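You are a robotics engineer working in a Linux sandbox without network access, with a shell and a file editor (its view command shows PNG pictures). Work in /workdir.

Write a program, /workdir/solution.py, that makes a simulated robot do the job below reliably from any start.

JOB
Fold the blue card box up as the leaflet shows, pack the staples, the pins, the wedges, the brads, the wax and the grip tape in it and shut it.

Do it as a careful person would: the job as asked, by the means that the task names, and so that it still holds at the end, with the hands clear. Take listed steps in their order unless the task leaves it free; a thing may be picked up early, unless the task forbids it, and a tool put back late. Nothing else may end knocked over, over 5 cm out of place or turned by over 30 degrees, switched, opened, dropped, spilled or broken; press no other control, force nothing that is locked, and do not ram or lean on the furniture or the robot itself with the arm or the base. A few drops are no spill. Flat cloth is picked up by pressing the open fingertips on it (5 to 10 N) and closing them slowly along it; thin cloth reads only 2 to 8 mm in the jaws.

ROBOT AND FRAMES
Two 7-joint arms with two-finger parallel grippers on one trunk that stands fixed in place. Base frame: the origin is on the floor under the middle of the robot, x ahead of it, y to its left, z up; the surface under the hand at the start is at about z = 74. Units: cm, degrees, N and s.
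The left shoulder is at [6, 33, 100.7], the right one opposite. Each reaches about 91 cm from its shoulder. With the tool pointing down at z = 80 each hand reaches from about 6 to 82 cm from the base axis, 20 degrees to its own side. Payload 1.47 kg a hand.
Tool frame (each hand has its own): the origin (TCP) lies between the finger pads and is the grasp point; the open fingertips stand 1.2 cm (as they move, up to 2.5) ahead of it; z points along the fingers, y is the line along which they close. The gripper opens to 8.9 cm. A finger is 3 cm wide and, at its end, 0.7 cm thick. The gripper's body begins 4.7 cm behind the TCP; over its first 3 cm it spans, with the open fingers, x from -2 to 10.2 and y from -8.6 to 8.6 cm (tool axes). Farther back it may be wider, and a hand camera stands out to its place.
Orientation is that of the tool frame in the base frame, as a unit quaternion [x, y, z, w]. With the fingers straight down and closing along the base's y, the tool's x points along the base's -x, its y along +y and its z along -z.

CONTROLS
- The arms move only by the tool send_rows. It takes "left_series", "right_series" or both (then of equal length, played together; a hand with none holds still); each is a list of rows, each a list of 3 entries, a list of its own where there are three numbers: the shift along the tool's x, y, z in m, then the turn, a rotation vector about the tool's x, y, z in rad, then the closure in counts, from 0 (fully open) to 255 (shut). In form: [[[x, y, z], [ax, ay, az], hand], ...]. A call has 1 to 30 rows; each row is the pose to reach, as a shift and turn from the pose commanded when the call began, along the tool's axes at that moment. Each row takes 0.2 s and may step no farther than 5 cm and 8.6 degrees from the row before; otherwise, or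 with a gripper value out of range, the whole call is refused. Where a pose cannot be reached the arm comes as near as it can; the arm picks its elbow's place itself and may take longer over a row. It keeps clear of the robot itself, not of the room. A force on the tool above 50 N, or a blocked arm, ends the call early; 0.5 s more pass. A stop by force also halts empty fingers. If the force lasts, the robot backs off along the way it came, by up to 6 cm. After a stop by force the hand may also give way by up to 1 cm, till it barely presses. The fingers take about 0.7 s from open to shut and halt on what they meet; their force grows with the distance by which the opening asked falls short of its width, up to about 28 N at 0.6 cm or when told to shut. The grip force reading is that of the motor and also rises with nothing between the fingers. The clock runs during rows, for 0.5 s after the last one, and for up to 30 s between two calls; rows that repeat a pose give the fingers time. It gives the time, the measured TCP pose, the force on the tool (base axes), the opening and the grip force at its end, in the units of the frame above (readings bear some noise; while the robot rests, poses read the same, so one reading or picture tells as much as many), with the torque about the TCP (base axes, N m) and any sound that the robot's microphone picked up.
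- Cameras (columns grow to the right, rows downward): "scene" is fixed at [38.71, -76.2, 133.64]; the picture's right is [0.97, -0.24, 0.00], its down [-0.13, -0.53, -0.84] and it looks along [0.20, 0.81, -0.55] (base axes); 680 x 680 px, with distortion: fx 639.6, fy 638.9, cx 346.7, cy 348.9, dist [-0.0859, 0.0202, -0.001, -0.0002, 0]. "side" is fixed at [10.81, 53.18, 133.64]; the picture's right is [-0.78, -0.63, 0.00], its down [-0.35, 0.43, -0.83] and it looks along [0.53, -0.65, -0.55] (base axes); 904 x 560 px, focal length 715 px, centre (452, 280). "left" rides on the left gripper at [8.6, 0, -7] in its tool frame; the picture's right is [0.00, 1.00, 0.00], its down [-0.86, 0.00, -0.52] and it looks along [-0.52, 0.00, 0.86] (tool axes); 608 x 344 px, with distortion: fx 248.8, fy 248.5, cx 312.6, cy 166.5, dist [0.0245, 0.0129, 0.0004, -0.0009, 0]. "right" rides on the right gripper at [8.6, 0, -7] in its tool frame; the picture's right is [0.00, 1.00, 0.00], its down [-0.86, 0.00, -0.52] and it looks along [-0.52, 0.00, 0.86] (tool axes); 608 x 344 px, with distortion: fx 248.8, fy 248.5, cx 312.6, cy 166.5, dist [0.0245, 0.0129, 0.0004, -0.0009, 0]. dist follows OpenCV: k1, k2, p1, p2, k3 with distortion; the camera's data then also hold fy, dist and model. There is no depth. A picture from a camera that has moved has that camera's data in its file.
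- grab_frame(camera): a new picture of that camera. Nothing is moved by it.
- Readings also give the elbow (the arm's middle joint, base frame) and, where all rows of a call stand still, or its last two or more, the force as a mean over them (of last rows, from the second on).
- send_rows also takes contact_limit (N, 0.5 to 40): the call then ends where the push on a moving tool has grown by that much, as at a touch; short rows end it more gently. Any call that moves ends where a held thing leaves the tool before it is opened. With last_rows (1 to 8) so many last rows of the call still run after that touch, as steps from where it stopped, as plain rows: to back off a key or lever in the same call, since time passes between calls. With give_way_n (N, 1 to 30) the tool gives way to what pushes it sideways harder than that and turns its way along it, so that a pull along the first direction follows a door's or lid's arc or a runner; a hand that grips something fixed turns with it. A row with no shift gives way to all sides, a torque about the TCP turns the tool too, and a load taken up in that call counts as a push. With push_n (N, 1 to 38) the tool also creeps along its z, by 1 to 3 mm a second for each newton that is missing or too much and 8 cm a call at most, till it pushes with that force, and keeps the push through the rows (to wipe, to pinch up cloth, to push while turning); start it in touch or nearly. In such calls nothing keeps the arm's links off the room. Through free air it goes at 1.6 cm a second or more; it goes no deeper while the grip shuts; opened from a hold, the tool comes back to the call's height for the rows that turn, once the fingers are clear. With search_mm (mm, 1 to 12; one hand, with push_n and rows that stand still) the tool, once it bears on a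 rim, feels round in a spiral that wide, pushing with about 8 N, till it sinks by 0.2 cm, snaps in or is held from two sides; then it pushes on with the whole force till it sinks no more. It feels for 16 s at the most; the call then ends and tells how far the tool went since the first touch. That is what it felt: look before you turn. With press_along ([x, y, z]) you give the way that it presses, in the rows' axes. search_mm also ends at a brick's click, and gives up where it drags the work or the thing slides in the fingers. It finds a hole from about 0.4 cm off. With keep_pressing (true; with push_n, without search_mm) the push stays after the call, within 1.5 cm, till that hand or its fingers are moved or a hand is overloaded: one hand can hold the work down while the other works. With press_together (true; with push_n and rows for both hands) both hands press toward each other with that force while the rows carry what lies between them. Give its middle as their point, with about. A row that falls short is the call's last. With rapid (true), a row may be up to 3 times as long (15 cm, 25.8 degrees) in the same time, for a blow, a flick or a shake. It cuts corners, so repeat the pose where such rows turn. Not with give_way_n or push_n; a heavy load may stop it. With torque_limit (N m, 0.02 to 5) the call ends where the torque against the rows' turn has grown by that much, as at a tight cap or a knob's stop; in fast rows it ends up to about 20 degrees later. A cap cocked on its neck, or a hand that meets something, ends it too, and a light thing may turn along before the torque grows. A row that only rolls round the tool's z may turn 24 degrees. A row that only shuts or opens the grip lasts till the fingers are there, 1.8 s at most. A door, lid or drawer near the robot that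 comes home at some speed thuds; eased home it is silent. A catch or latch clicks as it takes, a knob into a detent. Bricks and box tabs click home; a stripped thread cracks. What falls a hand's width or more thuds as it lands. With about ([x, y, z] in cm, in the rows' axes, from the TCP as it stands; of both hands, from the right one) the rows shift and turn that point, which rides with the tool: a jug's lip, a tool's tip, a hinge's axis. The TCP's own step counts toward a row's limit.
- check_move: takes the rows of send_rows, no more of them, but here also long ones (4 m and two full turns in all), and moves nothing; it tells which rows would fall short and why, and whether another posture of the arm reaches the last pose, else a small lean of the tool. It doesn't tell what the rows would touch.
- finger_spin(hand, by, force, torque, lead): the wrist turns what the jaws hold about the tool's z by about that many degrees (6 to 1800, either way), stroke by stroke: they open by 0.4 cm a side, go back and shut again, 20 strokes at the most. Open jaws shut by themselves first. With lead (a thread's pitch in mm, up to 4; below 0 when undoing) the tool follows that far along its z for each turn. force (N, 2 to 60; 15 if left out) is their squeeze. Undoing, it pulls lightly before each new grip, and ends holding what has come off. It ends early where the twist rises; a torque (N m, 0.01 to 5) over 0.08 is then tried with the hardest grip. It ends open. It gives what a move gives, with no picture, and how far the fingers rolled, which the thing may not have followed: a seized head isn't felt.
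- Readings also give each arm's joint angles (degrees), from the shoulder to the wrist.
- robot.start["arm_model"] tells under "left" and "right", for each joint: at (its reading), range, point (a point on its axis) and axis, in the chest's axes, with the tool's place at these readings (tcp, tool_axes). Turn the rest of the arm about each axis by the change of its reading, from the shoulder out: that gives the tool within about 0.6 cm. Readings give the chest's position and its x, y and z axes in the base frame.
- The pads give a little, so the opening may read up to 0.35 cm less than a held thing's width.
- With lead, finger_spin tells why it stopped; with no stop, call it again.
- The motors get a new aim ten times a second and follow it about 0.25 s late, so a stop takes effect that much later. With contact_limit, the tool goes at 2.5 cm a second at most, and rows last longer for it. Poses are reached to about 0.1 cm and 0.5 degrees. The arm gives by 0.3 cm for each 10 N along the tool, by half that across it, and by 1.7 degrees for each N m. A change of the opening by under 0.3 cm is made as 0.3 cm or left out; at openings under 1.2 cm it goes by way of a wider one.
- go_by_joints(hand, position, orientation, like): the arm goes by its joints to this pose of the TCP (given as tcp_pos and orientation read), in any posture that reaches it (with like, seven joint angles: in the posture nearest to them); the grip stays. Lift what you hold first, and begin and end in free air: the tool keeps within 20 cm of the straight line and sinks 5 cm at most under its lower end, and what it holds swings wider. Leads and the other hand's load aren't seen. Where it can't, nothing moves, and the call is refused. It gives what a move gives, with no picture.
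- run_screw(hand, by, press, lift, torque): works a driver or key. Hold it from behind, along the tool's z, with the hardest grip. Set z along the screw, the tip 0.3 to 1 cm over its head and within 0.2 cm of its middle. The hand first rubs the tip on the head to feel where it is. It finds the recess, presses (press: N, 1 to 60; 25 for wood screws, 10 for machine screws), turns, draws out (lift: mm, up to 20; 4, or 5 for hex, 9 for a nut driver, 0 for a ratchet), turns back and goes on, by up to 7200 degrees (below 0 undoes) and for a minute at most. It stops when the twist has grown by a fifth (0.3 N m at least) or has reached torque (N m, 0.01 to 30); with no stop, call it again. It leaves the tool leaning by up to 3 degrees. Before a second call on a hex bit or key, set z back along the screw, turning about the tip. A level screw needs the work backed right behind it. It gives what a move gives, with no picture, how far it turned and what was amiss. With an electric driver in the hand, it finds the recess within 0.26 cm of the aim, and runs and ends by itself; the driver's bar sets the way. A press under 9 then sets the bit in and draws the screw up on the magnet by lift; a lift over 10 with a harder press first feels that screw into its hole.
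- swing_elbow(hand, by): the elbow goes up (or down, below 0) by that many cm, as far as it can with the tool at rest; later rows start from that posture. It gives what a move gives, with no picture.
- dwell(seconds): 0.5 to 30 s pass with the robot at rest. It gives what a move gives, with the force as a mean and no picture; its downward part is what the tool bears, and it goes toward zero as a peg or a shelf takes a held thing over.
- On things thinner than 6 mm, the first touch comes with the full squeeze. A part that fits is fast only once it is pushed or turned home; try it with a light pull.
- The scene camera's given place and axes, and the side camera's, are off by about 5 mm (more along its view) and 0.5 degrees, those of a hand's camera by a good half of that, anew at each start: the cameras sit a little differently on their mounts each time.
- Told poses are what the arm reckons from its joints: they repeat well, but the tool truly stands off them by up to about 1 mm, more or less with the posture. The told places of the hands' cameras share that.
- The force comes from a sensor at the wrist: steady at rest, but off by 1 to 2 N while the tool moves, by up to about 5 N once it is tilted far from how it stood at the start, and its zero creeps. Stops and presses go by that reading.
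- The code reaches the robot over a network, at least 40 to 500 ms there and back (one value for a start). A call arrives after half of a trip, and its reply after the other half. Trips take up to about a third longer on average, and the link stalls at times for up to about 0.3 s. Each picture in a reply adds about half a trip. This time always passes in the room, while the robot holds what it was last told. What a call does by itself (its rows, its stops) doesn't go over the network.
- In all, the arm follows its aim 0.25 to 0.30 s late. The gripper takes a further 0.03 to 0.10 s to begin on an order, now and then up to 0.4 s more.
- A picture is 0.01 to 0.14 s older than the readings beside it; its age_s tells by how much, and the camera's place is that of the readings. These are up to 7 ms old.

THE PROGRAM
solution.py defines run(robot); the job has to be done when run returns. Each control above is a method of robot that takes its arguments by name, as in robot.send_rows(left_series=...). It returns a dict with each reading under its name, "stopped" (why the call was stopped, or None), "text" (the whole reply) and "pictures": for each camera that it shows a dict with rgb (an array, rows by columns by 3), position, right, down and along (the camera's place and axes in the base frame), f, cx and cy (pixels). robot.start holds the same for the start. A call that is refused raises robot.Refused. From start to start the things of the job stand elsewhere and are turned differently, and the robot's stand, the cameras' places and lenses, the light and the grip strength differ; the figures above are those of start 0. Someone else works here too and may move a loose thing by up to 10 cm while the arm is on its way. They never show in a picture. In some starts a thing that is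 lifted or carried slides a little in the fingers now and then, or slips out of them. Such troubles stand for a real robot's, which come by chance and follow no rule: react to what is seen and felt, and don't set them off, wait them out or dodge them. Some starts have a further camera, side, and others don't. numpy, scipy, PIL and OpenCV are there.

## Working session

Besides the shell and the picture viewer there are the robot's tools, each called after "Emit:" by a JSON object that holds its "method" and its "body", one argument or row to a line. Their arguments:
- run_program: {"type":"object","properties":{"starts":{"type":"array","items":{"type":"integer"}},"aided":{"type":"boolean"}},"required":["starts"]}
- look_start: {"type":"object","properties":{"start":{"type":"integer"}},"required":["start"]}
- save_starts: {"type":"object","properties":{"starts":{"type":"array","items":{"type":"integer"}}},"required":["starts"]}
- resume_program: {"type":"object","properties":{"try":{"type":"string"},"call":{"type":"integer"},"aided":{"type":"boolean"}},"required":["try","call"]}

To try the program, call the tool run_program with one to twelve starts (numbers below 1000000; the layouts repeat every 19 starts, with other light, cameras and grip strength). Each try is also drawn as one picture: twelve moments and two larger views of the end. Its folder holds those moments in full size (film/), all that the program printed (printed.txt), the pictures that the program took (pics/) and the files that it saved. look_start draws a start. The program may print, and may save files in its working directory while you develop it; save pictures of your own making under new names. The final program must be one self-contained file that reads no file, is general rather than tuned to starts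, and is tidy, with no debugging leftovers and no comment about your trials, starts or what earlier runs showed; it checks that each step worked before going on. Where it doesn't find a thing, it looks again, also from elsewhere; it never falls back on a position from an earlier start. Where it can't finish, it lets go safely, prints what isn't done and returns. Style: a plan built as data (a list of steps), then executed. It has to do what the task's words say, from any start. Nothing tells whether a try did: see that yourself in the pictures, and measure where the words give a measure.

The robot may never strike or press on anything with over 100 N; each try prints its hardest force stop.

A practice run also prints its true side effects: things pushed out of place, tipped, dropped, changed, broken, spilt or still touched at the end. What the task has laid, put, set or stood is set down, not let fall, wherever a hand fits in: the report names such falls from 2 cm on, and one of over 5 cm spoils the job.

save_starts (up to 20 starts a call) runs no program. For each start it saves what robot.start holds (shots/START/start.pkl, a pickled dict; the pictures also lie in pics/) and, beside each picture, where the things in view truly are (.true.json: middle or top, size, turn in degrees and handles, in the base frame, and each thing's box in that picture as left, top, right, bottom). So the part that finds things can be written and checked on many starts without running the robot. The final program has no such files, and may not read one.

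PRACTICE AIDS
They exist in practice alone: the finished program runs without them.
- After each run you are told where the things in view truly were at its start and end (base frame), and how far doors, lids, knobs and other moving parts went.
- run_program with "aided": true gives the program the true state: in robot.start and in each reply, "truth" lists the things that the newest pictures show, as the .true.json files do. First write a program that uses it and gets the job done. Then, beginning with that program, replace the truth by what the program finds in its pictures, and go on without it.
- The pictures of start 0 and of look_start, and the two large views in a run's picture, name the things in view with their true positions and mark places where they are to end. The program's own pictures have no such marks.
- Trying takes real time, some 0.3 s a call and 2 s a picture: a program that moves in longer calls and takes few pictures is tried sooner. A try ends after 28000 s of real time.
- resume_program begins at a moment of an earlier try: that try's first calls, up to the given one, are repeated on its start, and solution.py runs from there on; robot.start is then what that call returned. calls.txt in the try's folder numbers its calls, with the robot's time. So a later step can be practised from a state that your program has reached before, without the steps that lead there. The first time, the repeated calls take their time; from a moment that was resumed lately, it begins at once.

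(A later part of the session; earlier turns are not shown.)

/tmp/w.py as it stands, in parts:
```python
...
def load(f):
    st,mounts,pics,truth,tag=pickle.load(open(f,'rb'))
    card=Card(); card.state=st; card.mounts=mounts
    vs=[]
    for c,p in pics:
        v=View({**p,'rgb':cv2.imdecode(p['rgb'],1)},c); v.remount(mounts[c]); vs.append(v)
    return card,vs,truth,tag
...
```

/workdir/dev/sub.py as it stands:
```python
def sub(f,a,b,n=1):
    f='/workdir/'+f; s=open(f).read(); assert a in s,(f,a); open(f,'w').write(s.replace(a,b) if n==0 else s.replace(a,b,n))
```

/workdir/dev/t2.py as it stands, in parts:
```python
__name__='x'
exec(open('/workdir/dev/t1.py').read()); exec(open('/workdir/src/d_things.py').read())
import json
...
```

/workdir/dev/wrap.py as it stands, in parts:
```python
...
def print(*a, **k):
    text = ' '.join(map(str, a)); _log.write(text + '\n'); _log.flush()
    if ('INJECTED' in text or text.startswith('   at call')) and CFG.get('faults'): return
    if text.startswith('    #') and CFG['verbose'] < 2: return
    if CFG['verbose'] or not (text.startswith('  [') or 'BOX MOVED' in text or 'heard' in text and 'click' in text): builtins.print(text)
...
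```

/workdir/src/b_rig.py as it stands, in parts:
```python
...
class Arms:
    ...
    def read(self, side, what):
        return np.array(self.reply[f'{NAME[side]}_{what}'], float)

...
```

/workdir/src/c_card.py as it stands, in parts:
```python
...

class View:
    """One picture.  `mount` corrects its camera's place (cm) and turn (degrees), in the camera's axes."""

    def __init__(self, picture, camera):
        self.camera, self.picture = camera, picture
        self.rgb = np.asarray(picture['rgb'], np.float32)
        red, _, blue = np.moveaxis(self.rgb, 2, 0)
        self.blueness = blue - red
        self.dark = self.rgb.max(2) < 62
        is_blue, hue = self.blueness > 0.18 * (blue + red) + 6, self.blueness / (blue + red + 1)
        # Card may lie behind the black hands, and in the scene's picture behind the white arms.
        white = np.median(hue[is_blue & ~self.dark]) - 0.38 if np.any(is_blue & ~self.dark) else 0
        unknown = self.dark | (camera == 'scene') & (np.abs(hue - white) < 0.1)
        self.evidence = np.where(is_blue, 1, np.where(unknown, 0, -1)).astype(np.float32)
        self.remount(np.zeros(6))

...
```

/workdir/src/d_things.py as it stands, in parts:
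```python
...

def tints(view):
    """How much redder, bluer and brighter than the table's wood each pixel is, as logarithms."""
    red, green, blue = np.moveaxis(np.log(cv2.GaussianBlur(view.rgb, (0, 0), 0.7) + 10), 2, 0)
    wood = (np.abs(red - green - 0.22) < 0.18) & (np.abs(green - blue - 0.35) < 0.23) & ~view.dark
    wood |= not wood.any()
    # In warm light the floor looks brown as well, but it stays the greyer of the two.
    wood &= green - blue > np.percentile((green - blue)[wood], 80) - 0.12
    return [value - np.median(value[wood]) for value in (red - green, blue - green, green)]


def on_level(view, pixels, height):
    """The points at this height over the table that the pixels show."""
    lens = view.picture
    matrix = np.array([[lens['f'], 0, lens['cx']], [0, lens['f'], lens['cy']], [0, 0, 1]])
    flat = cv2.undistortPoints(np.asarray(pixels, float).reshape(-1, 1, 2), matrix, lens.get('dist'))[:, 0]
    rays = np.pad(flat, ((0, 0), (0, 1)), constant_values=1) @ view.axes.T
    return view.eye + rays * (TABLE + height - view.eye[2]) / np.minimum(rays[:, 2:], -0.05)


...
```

```bash
cd /workdir; cat dev/relook.py; echo ------; cat dev/sight.py; echo -----; cat dev/sub.py; ls runs | tail -30; diff -r src /tmp/src_old && echo same
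```

```text
# replay the measuring part of look() on saved looks; usage: relook.py SRCDIR RUNGLOB...
import pickle,glob,sys,cv2,numpy as np
exec(''.join(open(f).read() for f in sorted(glob.glob(sys.argv[1]+'/[a-z]_*.py'))))
SH=lambda n: ''.join(w[0] for w in n.split()) if ' ' in n else n
for pat in sys.argv[2:]:
  for d in sorted(glob.glob(f'/workdir/runs/{pat}*')):
    prev=None; out=[]; qs=[]
    for f in sorted(glob.glob(d+'/p0*.pkl')):
        st,mounts,pics,T,tag=pickle.load(open(f,'rb'))
        if not tag.startswith('look'): continue
        i=[k for k,s in enumerate(PLAN) if s.title.replace('fold the ','')==tag[5:]]
        if not i or prev is None: prev=st; continue
        i=i[0]; step=PLAN[i]
        if step.action is pack and step.details!=('wax',): prev=st; continue
        card=Card(); card.mounts=mounts; card.state={**prev,**{k:st[k] for k in ('x','y','yaw')}}
        for s in PLAN[:i]: card.lock(s.locks)
        views=[]
        for c,p in pics:
            v=View({**p,'rgb':cv2.imdecode(p['rgb'],1)},c); v.remount(mounts[c]); views.append(v)
        likely=likely_angles(step.folds); before=dict(card.state)
        card.state={**before,**likely}
        card.fit(views,[n for n in card.loose() if n not in likely])
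        card.state.update({c:before[c] for c in likely}); card.scan(views,likely)
        q=card.fit(views,card.loose()); qs.append(q)
        for c,(_,lo,hi) in step.folds.items():
            a=card.state[c]; t=T[c]['now'] if c in T else None
            if not lo<=a<=hi or (t is not None and abs(a-t)>8 and c not in('wall top','inner wall')): out.append(f"{f[-7:-4]}:{SH(c)}={a:.0f}/{t if t is None else round(t)}"+('!' if not lo<=a<=hi else ''))
        prev=st
    if qs: print(d[-12:],f'q {min(qs):.2f} {np.mean(qs):.3f}',*out,flush=True)
------
# sightings on saved run pictures; usage: sight.py SRC RUNGLOB...
import pickle,glob,sys,cv2,json,re,numpy as np, collections
exec(''.join(open(f).read() for f in sorted(glob.glob(sys.argv[1]+'/[a-z]_*.py'))))
def loadpic(f):
    j=json.load(open(f[:-4]+'.json'))
    p={k:(np.array(v) if isinstance(v,list) else v) for k,v in j.items()}; p['rgb']=cv2.imread(f)[:,:,::-1]
    return View(p,f.split('_')[-1][:-4])
LAY={}
for d in glob.glob('/workdir/shots/*'):
    n=int(d.split('/')[-1])%19
    for f in glob.glob(d+'/**/*.true.json',recursive=True):
        j=json.load(open(f)); j=j if isinstance(j,list) else j.get('things',j)
        for t in j:
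            if t['name'] in THINGS or t['name']=='blue card box': LAY.setdefault(n,{})[t['name']]=np.array(t['centre'])
res=[]
for pat in sys.argv[2:]:
  for d in sorted(glob.glob(f'/workdir/runs/{pat}*')):
    L=LAY[int(d.split('start')[-1])%19]; log=open(d+'/log.txt').read()
    odd={n for n in THINGS if f'{n} moved' in log or f'"pack the {n}": it has slipped' in log or n not in L}
    m=re.search(r'\[(\d+) t=\d+ v\d+\] press the tabs home again',log); first=int(m.group(1)) if m else 999
    for f in sorted(glob.glob(d+'/pics/*.png')):
        if 'scene' in f or 'side' in f: continue
        v=loadpic(f); s=sightings(v); k=int(f.split('/')[-1][:3])
        for n in THINGS:
            if n in odd: continue
            for x in s[n]:
                if np.linalg.norm(x.at[:2]-L['blue card box'][:2])>50: continue
                dist=np.linalg.norm(x.at[:2]-L[n][:2]); intray=np.linalg.norm(x.at[:2]-L['blue card box'][:2])<10 and k>first
                held=np.linalg.norm(x.at-v.eye)<26 and k>first
                res.append((f[14:],n,'true' if dist<2.5 else 'tray' if intray or held else 'false',x.doubt,x.at[:2].round(1),dist))
pickle.dump(res,open('/tmp/sight_%s.pkl'%sys.argv[1].split('/')[-1],'wb'))
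for n in THINGS:
    t=np.array([r[3] for r in res if r[1]==n and r[2]=='true']); fl=np.array([r[3] for r in res if r[1]==n and r[2]=='false'])
    print(n,'true',np.histogram(t,[0,.4,.6,.8,1,1.1,1.2,1.4])[0],'false',np.histogram(fl,[0,.4,.6,.8,1,1.1,1.2,1.4])[0])
-----
def sub(f,a,b,n=1):
    f='/workdir/'+f; s=open(f).read(); assert a in s,(f,a); open(f,'w').write(s.replace(a,b) if n==0 else s.replace(a,b,n))
064_start34
065_start34
066_start34
067_start34
068_start38
068_start41
068_start42
068_start45
068_start48
068_start53
069_start36
069_start43
069_start49
069_start53
069_start56
069_start72
070_start72
071_start72
072_start57
072_start58
072_start59
072_start60
072_start61
072_start63
072_start64
072_start65
072_start66
072_start67
072_start69
072_start70
diff -r src/d_things.py /tmp/src_old/d_things.py
26,30c26,27
<     wood = (np.abs(red - green - 0.22) < 0.18) & (np.abs(green - blue - 0.35) < 0.23) & ~view.dark
<     wood |= not wood.any()
<     # In warm light the floor looks brown as well, but it stays the greyer of the two.
<     wood &= green - blue > np.percentile((green - blue)[wood], 80) - 0.12
<     return [value - np.median(value[wood]) for value in (red - green, blue - green, green)]
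---
>     wood = (np.abs(red - green - 0.22) < 0.16) & (np.abs(green - blue - 0.33) < 0.2) & ~view.dark
>     return [value - np.median(value[wood] if wood.any() else value) for value in (red - green, blue - green, green)]
```

```bash
cd /workdir; rm -rf /tmp/src_old; cp -r src /tmp/src_old; cat > /tmp/wb.py <<'E'
import glob,cv2,numpy as np,sys
def wood(rgb):
    logs=np.log(cv2.GaussianBlur(rgb,(0,0),0.7)+10)
    red,green,blue=np.moveaxis(logs,2,0); warmth=red-blue
    w=(np.abs(warmth-0.62)<0.47)&(np.abs(red-green-0.4*warmth)<0.15)&(rgb.max(2)>62)
    w|=not w.any()
    w&=warmth>np.percentile(warmth[w],80)-0.2
    m=np.median(logs[w],0); return m-m[1],m[1],w.mean()
for d in sorted(glob.glob('runs/072*'))+sorted(glob.glob('runs/069*')):
    out=d[-12:]
    for cam in ('left','right','scene'):
        fs=sorted(glob.glob(d+f'/pics/*_{cam}.png'))
        fs=fs[:4]+fs[4::6]
        W=np.array([[*(r:=wood(cv2.imread(f)[:,:,::-1].astype(np.float32)))[0],r[1],r[2]] for f in fs])
        wa=W[:,0]-W[:,2]
        out+=f' | {cam[0]} first {wa[0]:.2f} {wa[1]:.2f} med {np.median(wa):.2f} [{wa.min():.2f},{wa.max():.2f}] minfrac {W[:,4].min():.2f}'
    print(out,flush=True)
E
python3 /tmp/wb.py
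```

```text
/072_start57 | l first 0.61 0.60 med 0.61 [0.58,0.64] minfrac 0.24 | r first 0.69 0.68 med 0.67 [0.65,0.69] minfrac 0.07 | s first 0.61 0.60 med 0.60 [0.59,0.61] minfrac 0.23
/072_start58 | l first 0.54 0.53 med 0.52 [0.52,0.54] minfrac 0.24 | r first 0.45 0.44 med 0.46 [0.44,0.47] minfrac 0.32 | s first 0.60 0.59 med 0.59 [0.59,0.60] minfrac 0.25
/072_start59 | l first 0.39 0.38 med 0.39 [0.38,0.42] minfrac 0.30 | r first 0.37 0.37 med 0.38 [0.35,0.38] minfrac 0.31 | s first 0.35 0.35 med 0.36 [0.35,0.36] minfrac 0.26
/072_start60 | l first 0.36 0.36 med 0.35 [0.34,0.39] minfrac 0.23 | r first 0.40 0.39 med 0.40 [0.38,0.40] minfrac 0.34 | s first 0.36 0.36 med 0.36 [0.36,0.36] minfrac 0.19
/072_start61 | l first 0.47 0.46 med 0.45 [0.45,0.48] minfrac 0.25 | r first 0.41 0.41 med 0.41 [0.40,0.42] minfrac 0.35 | s first 0.47 0.48 med 0.47 [0.47,0.48] minfrac 0.22
/072_start63 | l first 0.35 0.33 med 0.33 [0.32,0.36] minfrac 0.27 | r first 0.46 0.45 med 0.46 [0.45,0.48] minfrac 0.36 | s first 0.48 0.49 med 0.48 [0.48,0.49] minfrac 0.24
/072_start64 | l first 0.41 0.40 med 0.41 [0.40,0.44] minfrac 0.24 | r first 0.39 0.40 med 0.40 [0.38,0.41] minfrac 0.29 | s first 0.46 0.46 med 0.47 [0.46,0.48] minfrac 0.16
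/072_start65 | l first 0.39 0.38 med 0.38 [0.37,0.42] minfrac 0.25 | r first 0.47 0.47 med 0.49 [0.46,0.50] minfrac 0.30 | s first 0.41 0.42 med 0.42 [0.41,0.42] minfrac 0.23
/072_start66 | l first 0.44 0.43 med 0.44 [0.43,0.46] minfrac 0.23 | r first 0.37 0.37 med 0.38 [0.36,0.39] minfrac 0.34 | s first 0.43 0.44 med 0.44 [0.43,0.44] minfrac 0.12
/072_start67 | l first 0.44 0.43 med 0.43 [0.42,0.46] minfrac 0.28 | r first 0.47 0.46 med 0.47 [0.46,0.49] minfrac 0.35 | s first 0.40 0.40 med 0.40 [0.40,0.40] minfrac 0.25
/072_start69 | l first 0.42 0.42 med 0.42 [0.41,0.45] minfrac 0.20 | r first 0.45 0.44 med 0.45 [0.43,0.46] minfrac 0.31 | s first 0.47 0.47 med 0.47 [0.47,0.48] minfrac 0.16
/072_start70 | l first 0.36 0.35 med 0.34 [0.34,0.39] minfrac 0.22 | r first 0.37 0.38 med 0.37 [0.35,0.38] minfrac 0.33 | s first 0.35 0.35 med 0.36 [0.35,0.36] minfrac 0.28
/069_start36 | l first 0.34 0.35 med 0.34 [0.33,0.37] minfrac 0.21 | r first 0.41 0.40 med 0.41 [0.39,0.41] minfrac 0.31 | s first 0.36 0.36 med 0.36 [0.36,0.36] minfrac 0.30
/069_start43 | l first 0.44 0.42 med 0.44 [0.42,0.46] minfrac 0.27 | r first 0.44 0.44 med 0.44 [0.42,0.44] minfrac 0.32 | s first 0.41 0.41 med 0.42 [0.41,0.42] minfrac 0.18
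/069_start49 | l first 0.42 0.41 med 0.42 [0.41,0.42] minfrac 0.25 | r first 0.45 0.44 med 0.46 [0.43,0.46] minfrac 0.40 | s first 0.47 0.47 med 0.47 [0.47,0.48] minfrac 0.25
/069_start53 | l first 0.32 0.30 med 0.31 [0.30,0.32] minfrac 0.25 | r first 0.35 0.33 med 0.34 [0.32,0.35] minfrac 0.38 | s first 0.33 0.34 med 0.33 [0.33,0.35] minfrac 0.17
/069_start56 | l first 0.50 0.47 med 0.48 [0.43,0.51] minfrac 0.07 | r first 0.45 0.44 med 0.45 [0.43,0.46] minfrac 0.17 | s first 0.51 0.54 med 0.53 [0.51,0.54] minfrac 0.15
/069_start72 | l first 0.47 0.46 med 0.48 [0.46,0.50] minfrac 0.23 | r first 0.42 0.41 med 0.43 [0.41,0.44] minfrac 0.36 | s first 0.45 0.45 med 0.45 [0.45,0.45] minfrac 0.20
```

```bash
cd /workdir; cat > /tmp/e1.py <<'E'
exec(open('/workdir/dev/sub.py').read())
sub('src/c_card.py','''class View:
    """One picture.''','''WOOD = np.array([0.17, 0, -0.27])  # The logarithms of the table's red, green and blue in white light, less the green's.


def wood_colour(logs):
    """The colour of the table's wood in a picture that is given as logarithms."""
    red, green, blue = np.moveaxis(logs, 2, 0)
    warmth = red - blue
    wood = (warmth > 0.15) & (warmth < 1.1) & (np.abs(red - green - 0.4 * warmth) < 0.15) & (red > 4.28)
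    if not wood.any():
        return WOOD + np.median(green)
    # In warm light the floor looks brown as well, but it stays the greyer of the two.
    return np.median(logs[wood & (warmth > np.percentile(warmth[wood], 80) - 0.2)], 0)


class View:
    """One picture.''')
sub('src/c_card.py','''        red, _, blue = np.moveaxis(self.rgb, 2, 0)
        self.blueness = blue - red
        self.dark = self.rgb.max(2) < 62
        is_blue, hue = self.blueness > 0.18 * (blue + red) + 6, self.blueness / (blue + red + 1)
        # Card may lie behind the black hands, and in the scene's picture behind the white arms.
        white = np.median(hue[is_blue & ~self.dark]) - 0.38 if np.any(is_blue & ~self.dark) else 0
        unknown = self.dark | (camera == 'scene') & (np.abs(hue - white) < 0.1)
''','''        logs = np.log(cv2.GaussianBlur(self.rgb, (0, 0), 0.7) + 10)
        wood = wood_colour(logs[::2, ::2])
        red, green, blue = np.moveaxis(logs - wood, 2, 0)
        self.tints = red - green, blue - green, green  # How much redder, bluer and brighter than the wood each pixel is.
        red, _, blue = np.moveaxis((self.rgb + 10) * np.exp(WOOD + wood[1] - wood) - 10, 2, 0)
        self.blueness = blue - red
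        self.dark = self.rgb.max(2) < 62
        is_blue = self.blueness > 0.18 * (blue + red) + 6
        # Card may lie behind the black hands, and in the scene's picture behind the white arms.
        white = (np.abs(self.blueness) < 0.1 * (blue + red)) | (self.rgb.min(2) > 235)
        unknown = self.dark | (camera == 'scene') & white
''')
s=open('/workdir/src/d_things.py').read()
a=s.index('def tints(view)'); b=s.index('def on_level')
s=s[:a]+s[b:]; s=s.replace('tints(view)','view.tints'); open('/workdir/src/d_things.py','w').write(s)
E
python3 /tmp/e1.py
cat > /tmp/ev.py <<'E'
import glob,cv2,numpy as np,json,sys
def env(src):
    g={}; exec(''.join(open(f).read() for f in sorted(glob.glob(src+'/[a-z]_*.py'))),g); return g
N,O=env('src'),env('/tmp/src_old')
rows=[]
for d in sys.argv[1:]:
    d,k=d.split(':')
    f=sorted(glob.glob(f'runs/{d}/pics/*_scene.png'))[int(k)]
    j=json.load(open(f[:-4]+'.json')); p={k:(np.array(v) if isinstance(v,list) else v) for k,v in j.items()}; p['rgb']=cv2.imread(f)[:,:,::-1]
    ims=[p['rgb'][:,:,::-1]]
    for G in (O,N):
        v=G['View'](p,'scene'); ims.append(np.uint8(np.dstack([127+127*v.evidence]*3)))
    rows.append(np.hstack([i[150:500,100:620] for i in ims]))
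cv2.imwrite('/tmp/m.png',np.vstack(rows))
E
python3 /tmp/ev.py 072_start57:22 072_start70:22 069_start53:22 072_start58:22
```

```text
Traceback (most recent call last):
  File "/tmp/ev.py", line 8, in <module>
    f=sorted(glob.glob(f'runs/{d}/pics/*_scene.png'))[int(k)]
      ~~~~~~~~~~~~~~~~~~~~~~~~~~~~~~~~~~~~~~~~~~~~~~~^^^^^^^^
IndexError: list index out of range
```

View /tmp/m.png

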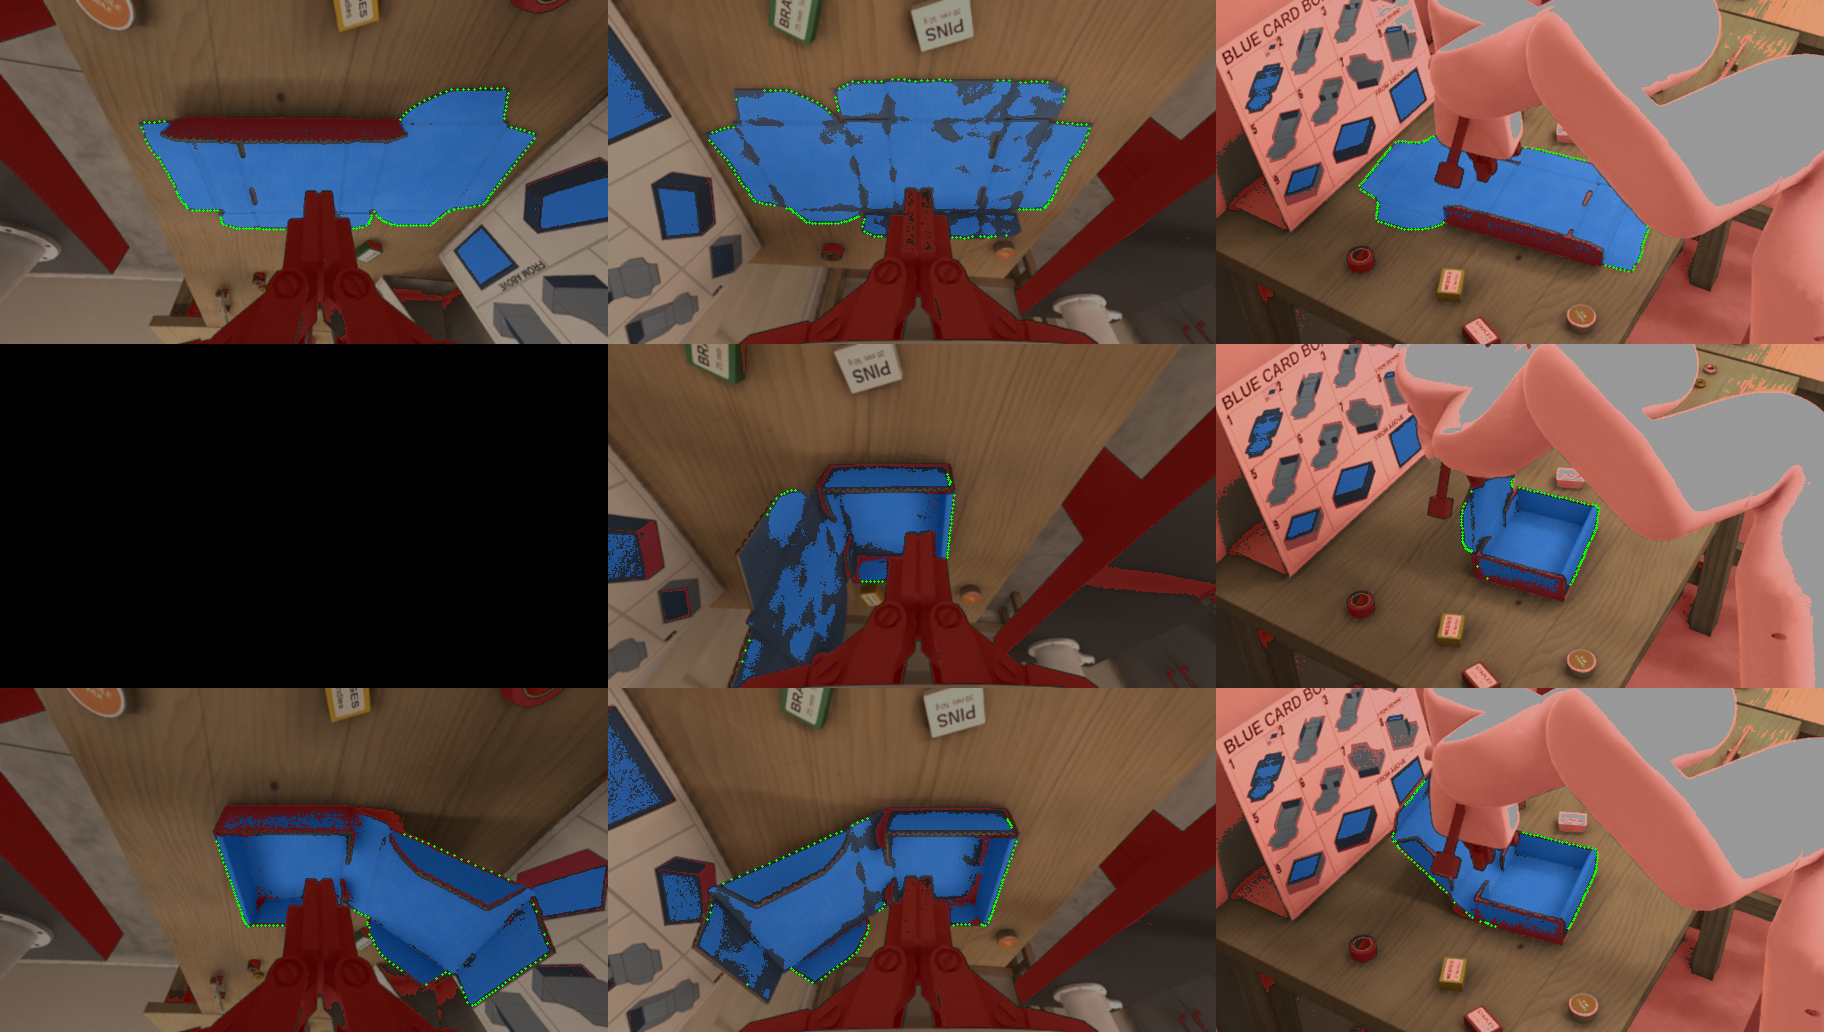

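```bash
cd /workdir; python3 /tmp/ev.py 072_start57:22 072_start70:22 069_start53:22 072_start58:8
```

```text
(no output)
```

View /tmp/m.png

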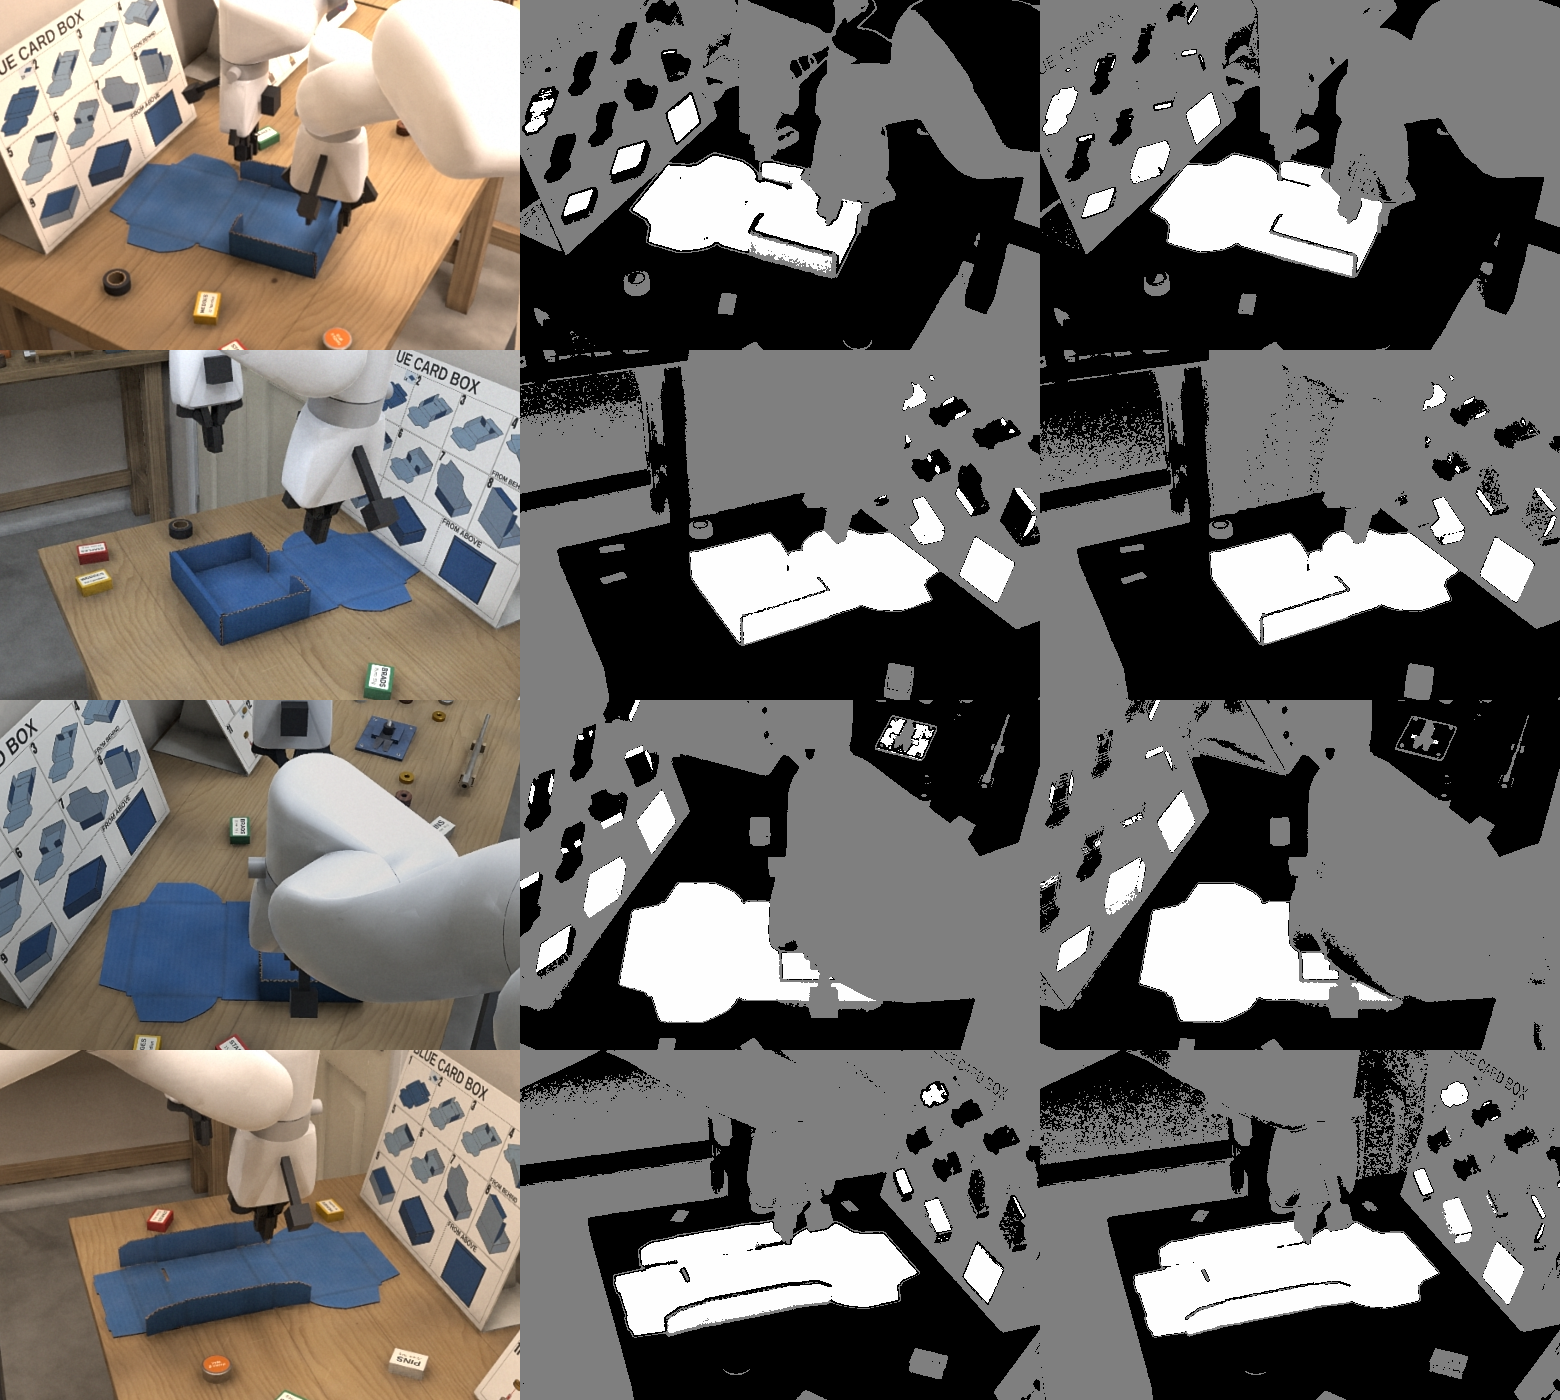

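```bash
cd /workdir; python3 - <<'E'
exec(open('/workdir/dev/sub.py').read())
sub('src/c_card.py','''white = (np.abs(self.blueness) < 0.1 * (blue + red)) | (self.rgb.min(2) > 235)''','''white = (self.blueness > -0.12 * (blue + red)) | (self.rgb.min(2) > 235)''')
E
(python3 dev/relook.py /tmp/src_old 062 069 072 > /tmp/ro.txt 2>&1 &) ; python3 dev/relook.py src 062 069 072 > /tmp/rn.txt 2>&1; sleep 10; cat /tmp/ro.txt; echo; cat /tmp/rn.txt
```

```text
/062_start25 q 0.78 0.942 012:lw=101/88
/062_start28 q 0.91 0.957 013:rw=101/91
/062_start29 q 0.84 0.927 012:lw=97/89 013:rw=120/90
/062_start30 q 0.88 0.949 007:fw=52/None! 013:lw=109/88
/062_start31 q 0.93 0.970 012:lw=114/91
/062_start33 q 0.84 0.916 012:lw=110/90 013:rw=118/89
/062_start34 q 0.93 0.957 002:ls=0/1! 003:ls=12/12! 009:fw=42/None! 010:fw=42/None! 011:fw=41/None! 012:fw=41/None! 013:fw=42/None!
/062_start35 q 0.81 0.892 012:lw=113/90 013:rw=120/90
/062_start37 q 0.73 0.942 012:lw=103/91 013:rw=119/90
/069_start36 q 0.82 0.942 012:lw=110/90 013:rw=118/92
/069_start43 q 0.75 0.884 012:lw=119/88
/069_start49 q 0.46 0.837 013:rw=120/91 014:rw=0/91! 015:rw=54/96 017:rw=54/98 019:rw=54/98
/069_start53 q 0.79 0.954 012:lw=114/92 013:rw=118/92
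/069_start56 q 0.85 0.936 013:lw=115/90 014:rw=119/90
/069_start72 q 0.90 0.947 012:lw=99/88 013:rw=120/91
/072_start57 q 0.56 0.755 002:ls=120/83! 013:lw=110/91 014:rw=108/92
/072_start58 q 0.85 0.885 005:rfe=0/-6! 006:rfe=42/-6! 007:rfe=44/-8! 008:rfe=44/-9! 009:rfe=43/-8!
/072_start59 q 0.81 0.922 013:rw=118/88
/072_start60 q 0.77 0.878 012:lw=108/88 013:rw=120/91
/072_start61 q 0.81 0.932 012:lw=100/90 013:rw=117/90
/072_start63 q 0.83 0.953 012:lw=115/88 013:rw=119/90
/072_start64 q 0.76 0.927 012:lw=113/90
/072_start65 q 0.87 0.925 012:lw=113/88 013:rw=121/90
/072_start66 q 0.86 0.949 012:lw=107/90 013:rw=118/88
/072_start67 q 0.87 0.935 012:lw=103/92 013:rw=121/90
/072_start69 q 0.86 0.934 012:lw=103/90
/072_start70 q 0.84 0.913 013:rw=119/90

/062_start25 q 0.81 0.942 012:lw=101/88
/062_start28 q 0.89 0.954 012:lw=103/90 013:rw=107/91
/062_start29 q 0.91 0.954 012:lw=97/89 013:rw=120/90
/062_start30 q 0.88 0.947 007:fw=52/None! 013:lw=114/88
/062_start31 q 0.91 0.962 012:lw=113/91
/062_start33 q 0.85 0.918 012:lw=115/90 013:rw=119/89
/062_start34 q 0.95 0.967 002:ls=0/1! 003:ls=12/12! 009:fw=42/None! 010:fw=42/None! 011:fw=42/None! 012:fw=41/None! 013:fw=41/None!
/062_start35 q 0.82 0.900 012:lw=119/90 013:rw=108/90
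/062_start37 q 0.73 0.939 012:lw=103/91 013:rw=121/90
/069_start36 q 0.84 0.935 012:lw=105/90 013:rw=118/92
/069_start43 q 0.79 0.886 012:lw=119/88
/069_start49 q 0.46 0.843 013:rw=32/91 014:rw=0/91! 015:rw=54/96 017:rw=54/98 019:rw=54/98
/069_start53 q 0.82 0.938 012:lw=102/92 013:rw=118/92
/069_start56 q 0.89 0.954 013:lw=109/90 014:rw=119/90
/069_start72 q 0.90 0.945 012:lw=97/88 013:rw=120/91
/072_start57 q 0.79 0.893 013:lw=108/91 014:rw=119/92
/072_start58 q 0.85 0.890 005:rfe=0/-6! 006:rfe=43/-6! 007:rfe=44/-8! 008:rfe=44/-9! 009:rfe=43/-8!
/072_start59 q 0.79 0.934 013:rw=118/88
/072_start60 q 0.80 0.893 012:lw=108/88 013:rw=120/91
/072_start61 q 0.82 0.936 012:lw=101/90 013:rw=117/90
/072_start63 q 0.85 0.954 012:lw=110/88 013:rw=119/90
/072_start64 q 0.79 0.936 012:lw=113/90
/072_start65 q 0.88 0.923 012:lw=118/88 013:rw=121/90
/072_start66 q 0.88 0.951 012:lw=107/90 013:rw=118/88
/072_start67 q 0.83 0.935 012:lw=103/92 013:rw=121/90
/072_start69 q 0.89 0.940 012:lw=114/90
/072_start70 q 0.86 0.920 013:rw=118/90
```

```bash
cd /workdir; grep -v '^    #' runs/069_start49/log.txt | cut -c1-220 | sed -n 8,30p; cat dev/sh.py; python3 dev/sh.py 069_start49 13 14 15
```

```text
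  [200 t=429 v7] inner wall in: q=0.94 err(0.1,0.2,-1) at(43,3,32) fw=88 wt=91/80 iw=90/99 ls=90/89 lfe=77/90 rs=85/89 rfe=80/90
  [217 t=460 v8] press the tabs home: q=0.94 err(0.1,0.2,-0) at(43,3,33) wt=90/84 iw=90/96
  [236 t=500 v9] left back ear in: q=0.93 err(0.1,0.3,-0) at(44,3,33) wt=90/82 iw=90/97 lbe=90/88
  [255 t=539 v10] right back ear in: q=0.95 err(0.0,0.2,-0) at(44,3,33) wt=90/80 iw=90/99 lbe=89/88 rbe=88/87
   BOX MOVED [263] t=553.0 [-0.4 -0.2  2.1  0. ]
   BOX MOVED [265] t=560.2 [ 0.3  0.3 -1.9  0. ]
   BOX MOVED [271] t=579.0 [ -0.1   0.    0.  -27. ]
  [276 t=585 v11] back wall up: q=0.83 err(0.2,0.4,1) at(43,3,6) wt=90/78 iw=90/101 bw=84/84 lid=6/6 lbe=89/89 rbe=88
  [293 t=626 v12] left wing in: q=0.81 err(0.2,0.3,1) at(43,3,6) bw=86/81 lid=2/8 lbe=89/89 lw=98/93 rbe=88/89
  [315 t=677 v13] right wing in: q=0.75 err(0.3,0.4,1) at(43,3,6) bw=85/81 lid=2/8 lbe=89/89 lw=96/93 rbe=88/89 rw=32/91
   at call 315, step from 293, v13: check:665
Trouble in "fold the right wing in": the right wing is at 32 degrees
  [322 t=689 v14] right wing in: q=0.89 err(0.1,0.2,-1) at(44,3,7) bw=41 lbe=87/88 lw=93/93 rbe=87/87 rw=97/91
 ?[365 t=777 v15] right wing in: q=0.17 err(0.8,0.4,0) at(44,3,7) bw=41/82 lid=0/7 lbe=87/89 lw=93/93 rbe=87/89 rw=97/96
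   at call 365, step from 293, v15: look2:1516>look:1462>look:659
Trouble in "fold the right wing in": the box cannot be made out
  [372 t=789 v16] right wing in: q=0.89 err(0.1,0.2,-1) at(44,3,8) bw=44 lbe=87/88 lw=93/93 rbe=87/87 rw=101/96
 ?[414 t=876 v17] right wing in: q=0.15 err(0.8,0.3,0) at(44,3,8) bw=44/82 lid=0/7 lbe=87/89 lw=93/93 rbe=87/89 rw=101/98
   at call 414, step from 293, v17: look2:1516>look:1462>look:659
Trouble in "fold the right wing in": the box cannot be made out
  [421 t=889 v18] right wing in: q=0.88 err(0.1,0.2,-0) at(44,4,10) bw=46 lbe=87/88 lw=93/93 rbe=87/87 rw=103/98
  [459 t=972 v19] right wing in: q=0.89 err(0.3,0.3,-0) at(43,4,10) bw=87/82 lid=0/7 lbe=87/89 lw=94/93 rbe=87/89 rw=66/98
  [477 t=1009 v20] tuck in: q=0.88 err(0.1,0.2,-1) at(44,4,9) bw=44 tuck=54 lbe=87/88 lw=93/93 rbe=87/87 rw=99/98
import sys,glob,cv2,numpy as np
d=sorted(glob.glob('/workdir/runs/*'))[-1] if sys.argv[1]=='-' else glob.glob(f'/workdir/runs/{sys.argv[1]}*')[0]
fs=[d+'/v%03d.jpg'%int(a) for a in sys.argv[2:]] or sorted(glob.glob(d+'/v*.jpg'))[-3:]
im=np.vstack([cv2.imread(f) for f in fs]); 
if len(fs)>3: im=cv2.resize(im,None,fx=.7,fy=.7,interpolation=cv2.INTER_AREA)
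cv2.imwrite('/tmp/m.png',im)
```

View /tmp/m.png

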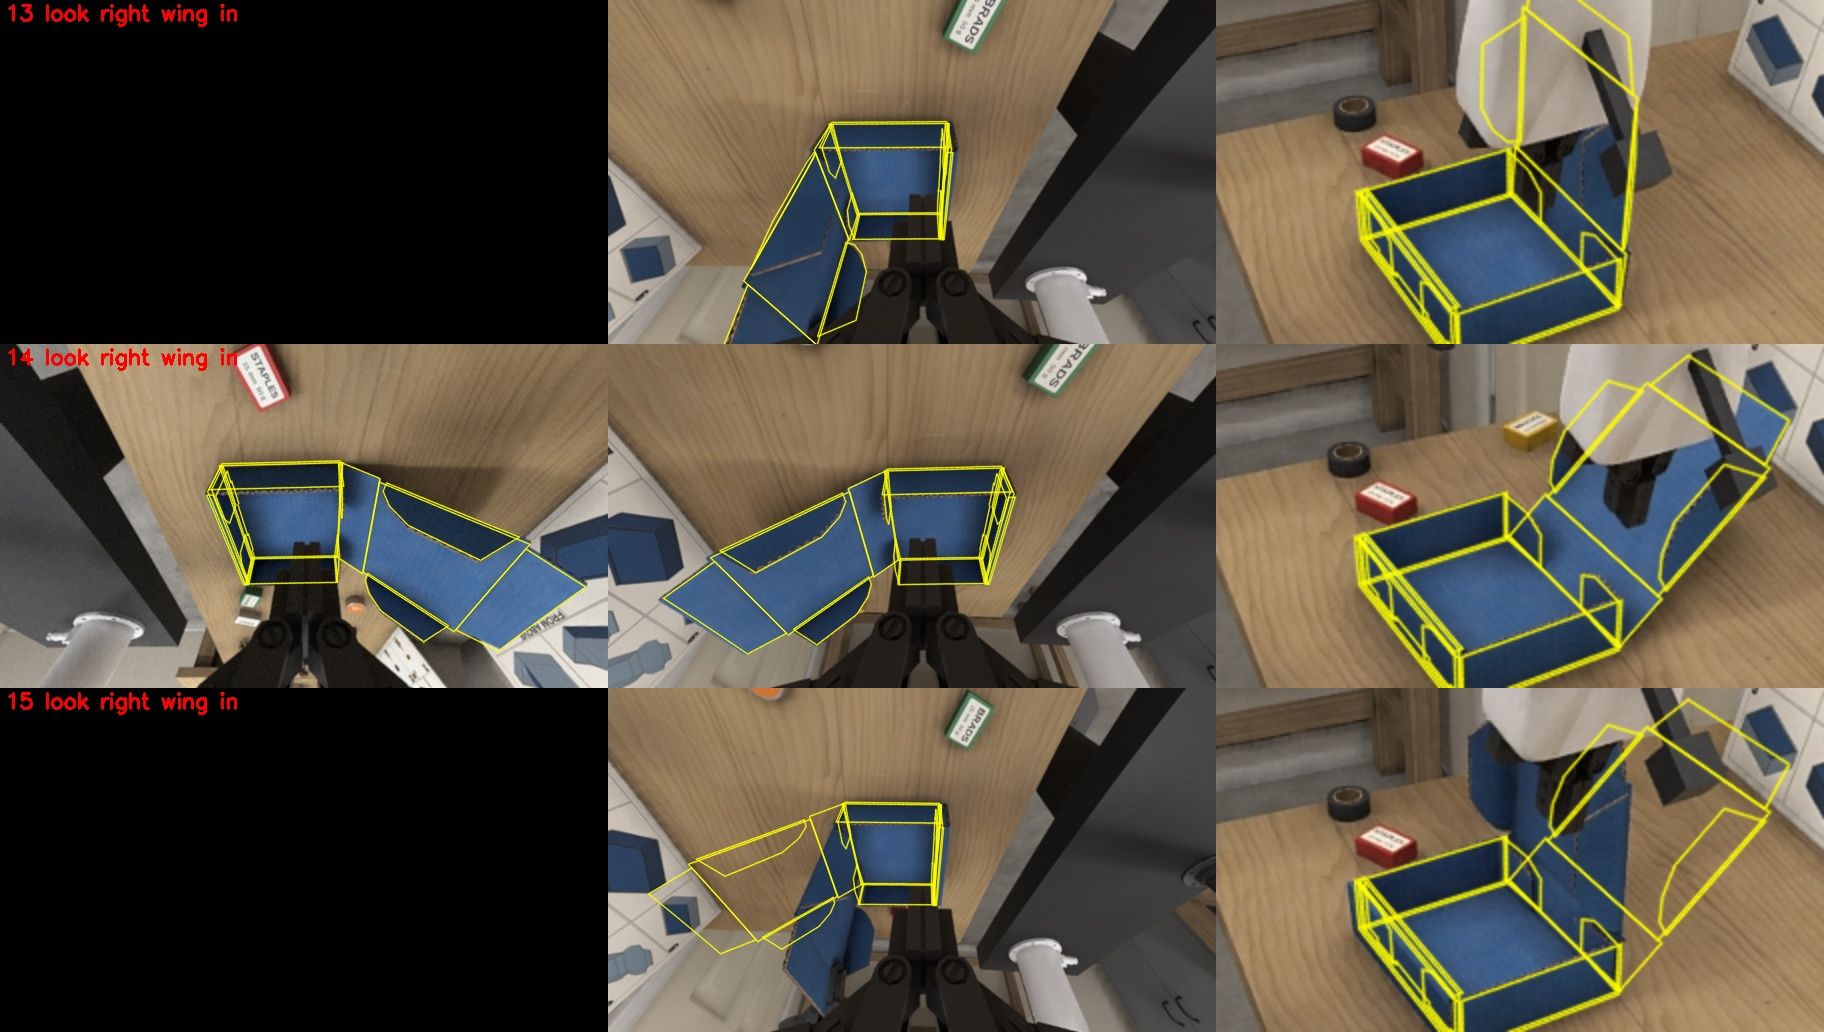

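```bash
cd /workdir; (python3 dev/sight.py /tmp/src_old 062 069 072 > /tmp/so.txt 2>&1 &) ; python3 dev/sight.py src 062 069 072 > /tmp/sn.txt 2>&1; sleep 15; cat /tmp/so.txt; echo; cat /tmp/sn.txt
```

```text
staples true [296  98  47  54  18  26  32] false [0 0 0 0 0 0 0]
pins true [186  92  79  70  34  12  44] false [ 2  7 57 18  7 17 41]
wedges true [186  96  75 107  51  75  70] false [0 0 0 0 0 0 6]
brads true [224 110  88  24   9   6  11] false [ 0  0  0 12 12 14 65]
wax true [262 210  83  29   6   1   9] false [ 0  0  2 10 15 40 92]
grip tape true [319  95  35  59  10  10   9] false [ 0  0  0  3  4  5 23]

staples true [294  99  44  57  20  26  30] false [0 0 0 0 0 0 0]
pins true [181  84  80  62  31  24  52] false [ 3  6 75 18 11 18 35]
wedges true [189  91  75 107  61  74  62] false [0 0 0 0 0 0 7]
brads true [220  97  85  21  12   6  10] false [ 0  0  0 13 10 16 66]
wax true [246 218  84  31   5   1   7] false [ 0  0  3 11 21 39 95]
grip tape true [309  99  43  57   9  13   8] false [ 0  0  0  1  2  7 19]
```

```bash
cd /workdir; python3 - <<'E'
import pickle,collections
r=pickle.load(open('/tmp/sight_src.pkl','rb'))
c=collections.defaultdict(list)
for x in r:
    if x[2]=='false' and x[3]<1.05: c[x[1],x[0].split('/')[0]].append(x)
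for k,v in sorted(c.items()): print(k,len(v),'min',round(min(x[3] for x in v),2),[ (x[0].split('/')[-1][:5],tuple(x[4].round().astype(int).tolist())) for x in v[:4]], round(v[0][5],1))
E
```

```text
('brads', '062_start25') 2 min 0.82 [('163_r', (33, 20)), ('199_r', (33, 20))] 49.9
('brads', '062_start30') 1 min 0.99 [('437_l', (37, -28))] 10.5
('brads', '062_start31') 2 min 0.88 [('143_r', (32, -22)), ('467_l', (32, 2))] 29.1
('brads', '062_start37') 1 min 0.95 [('291_l', (23, -12))] 15.1
('brads', '069_start43') 2 min 0.86 [('166_r', (39, 15)), ('203_r', (39, 15))] 55.2
('brads', '072_start57') 1 min 0.93 [('146_r', (33, -25))] 34.6
('brads', '072_start58') 1 min 0.92 [('117_l', (31, 17))] 46.7
('brads', '072_start60') 1 min 1.02 [('486_l', (32, 15))] 61.5
('brads', '072_start65') 2 min 0.98 [('109_l', (26, -2)), ('134_l', (26, -2))] 30.0
('brads', '072_start69') 2 min 0.9 [('142_r', (32, -22)), ('465_l', (31, 2))] 28.7
('brads', '072_start70') 2 min 0.95 [('026_r', (36, 3)), ('117_l', (36, 2))] 45.0
('grip tape', '062_start30') 1 min 0.99 [('069_l', (36, -26))] 55.2
('grip tape', '072_start57') 1 min 1.04 [('549_r', (79, -8))] 24.0
('grip tape', '072_start69') 1 min 1.0 [('071_l', (54, -30))] 44.0
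('pins', '062_start28') 1 min 1.03 [('465_l', (38, -12))] 34.7
('pins', '062_start29') 1 min 0.8 [('383_l', (24, -18))] 11.9
('pins', '062_start30') 14 min 0.6 [('013_l', (37, -18)), ('017_l', (37, -18)), ('061_l', (37, -18)), ('133_l', (37, -18))] 8.4
('pins', '062_start31') 2 min 0.27 [('493_r', (32, -32)), ('537_l', (32, -12))] 21.5
('pins', '062_start33') 5 min 0.64 [('025_l', (36, 5)), ('150_r', (37, -14)), ('270_r', (32, -4)), ('349_l', (40, -18))] 32.1
('pins', '062_start35') 2 min 0.58 [('371_l', (44, -26)), ('571_l', (49, -40))] 12.1
('pins', '069_start36') 6 min 0.32 [('009_l', (26, 27)), ('110_r', (26, 2)), ('341_r', (24, -8)), ('403_l', (25, 18))] 63.2
('pins', '069_start49') 21 min 0.62 [('013_l', (37, -18)), ('017_l', (37, -18)), ('061_l', (37, -18)), ('106_l', (37, -18))] 8.6
('pins', '069_start56') 8 min 0.68 [('102_l', (33, -16)), ('106_l', (33, -16)), ('156_l', (33, -16)), ('162_l', (33, -16))] 9.2
('pins', '072_start58') 1 min 0.57 [('071_l', (51, -26))] 18.1
('pins', '072_start59') 3 min 0.6 [('194_l', (40, -29)), ('234_l', (32, 11)), ('452_l', (32, 8))] 11.4
('pins', '072_start61') 17 min 0.56 [('013_l', (38, -19)), ('017_l', (38, -19)), ('130_l', (38, -19)), ('192_l', (38, -19))] 15.8
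('pins', '072_start63') 17 min 0.44 [('017_l', (64, -19)), ('062_l', (64, -19)), ('103_l', (64, -19)), ('128_l', (64, -19))] 19.9
('pins', '072_start64') 4 min 0.77 [('017_l', (52, -30)), ('386_l', (52, -30)), ('412_l', (52, -30)), ('549_l', (48, -40))] 21.8
('pins', '072_start65') 1 min 1.01 [('528_l', (27, 32))] 59.4
('pins', '072_start66') 2 min 1.01 [('402_l', (35, -16)), ('462_l', (34, -16))] 37.2
('pins', '072_start69') 1 min 0.73 [('535_l', (32, -12))] 29.0
('pins', '072_start70') 3 min 0.7 [('314_l', (61, -34)), ('326_l', (61, -34)), ('375_l', (32, 12))] 7.6
('wax', '062_start25') 5 min 0.94 [('013_l', (38, -37)), ('192_l', (38, -37)), ('417_l', (38, -37)), ('443_l', (38, -37))] 9.8
('wax', '062_start29') 1 min 1.05 [('383_l', (43, -32))] 33.7
('wax', '062_start30') 3 min 0.94 [('013_l', (43, -38)), ('214_l', (44, -38)), ('622_l', (43, -38))] 23.4
('wax', '062_start33') 4 min 1.02 [('017_l', (53, -40)), ('402_l', (53, -40)), ('447_l', (53, -40)), ('551_l', (53, -40))] 11.0
('wax', '062_start34') 1 min 1.03 [('255_l', (39, -45))] 15.6
('wax', '069_start49') 2 min 0.98 [('593_l', (42, -36)), ('656_l', (43, -36))] 22.7
('wax', '069_start53') 1 min 0.87 [('071_l', (38, -47))] 18.0
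('wax', '069_start72') 1 min 0.62 [('562_l', (38, -46))] 16.5
('wax', '072_start60') 3 min 0.66 [('234_l', (44, -52)), ('489_l', (45, -52)), ('515_l', (45, -52))] 16.9
('wax', '072_start63') 2 min 0.98 [('062_l', (38, -36)), ('261_l', (38, -36))] 8.8
('wax', '072_start66') 1 min 1.04 [('130_r', (56, 26))] 47.5
```

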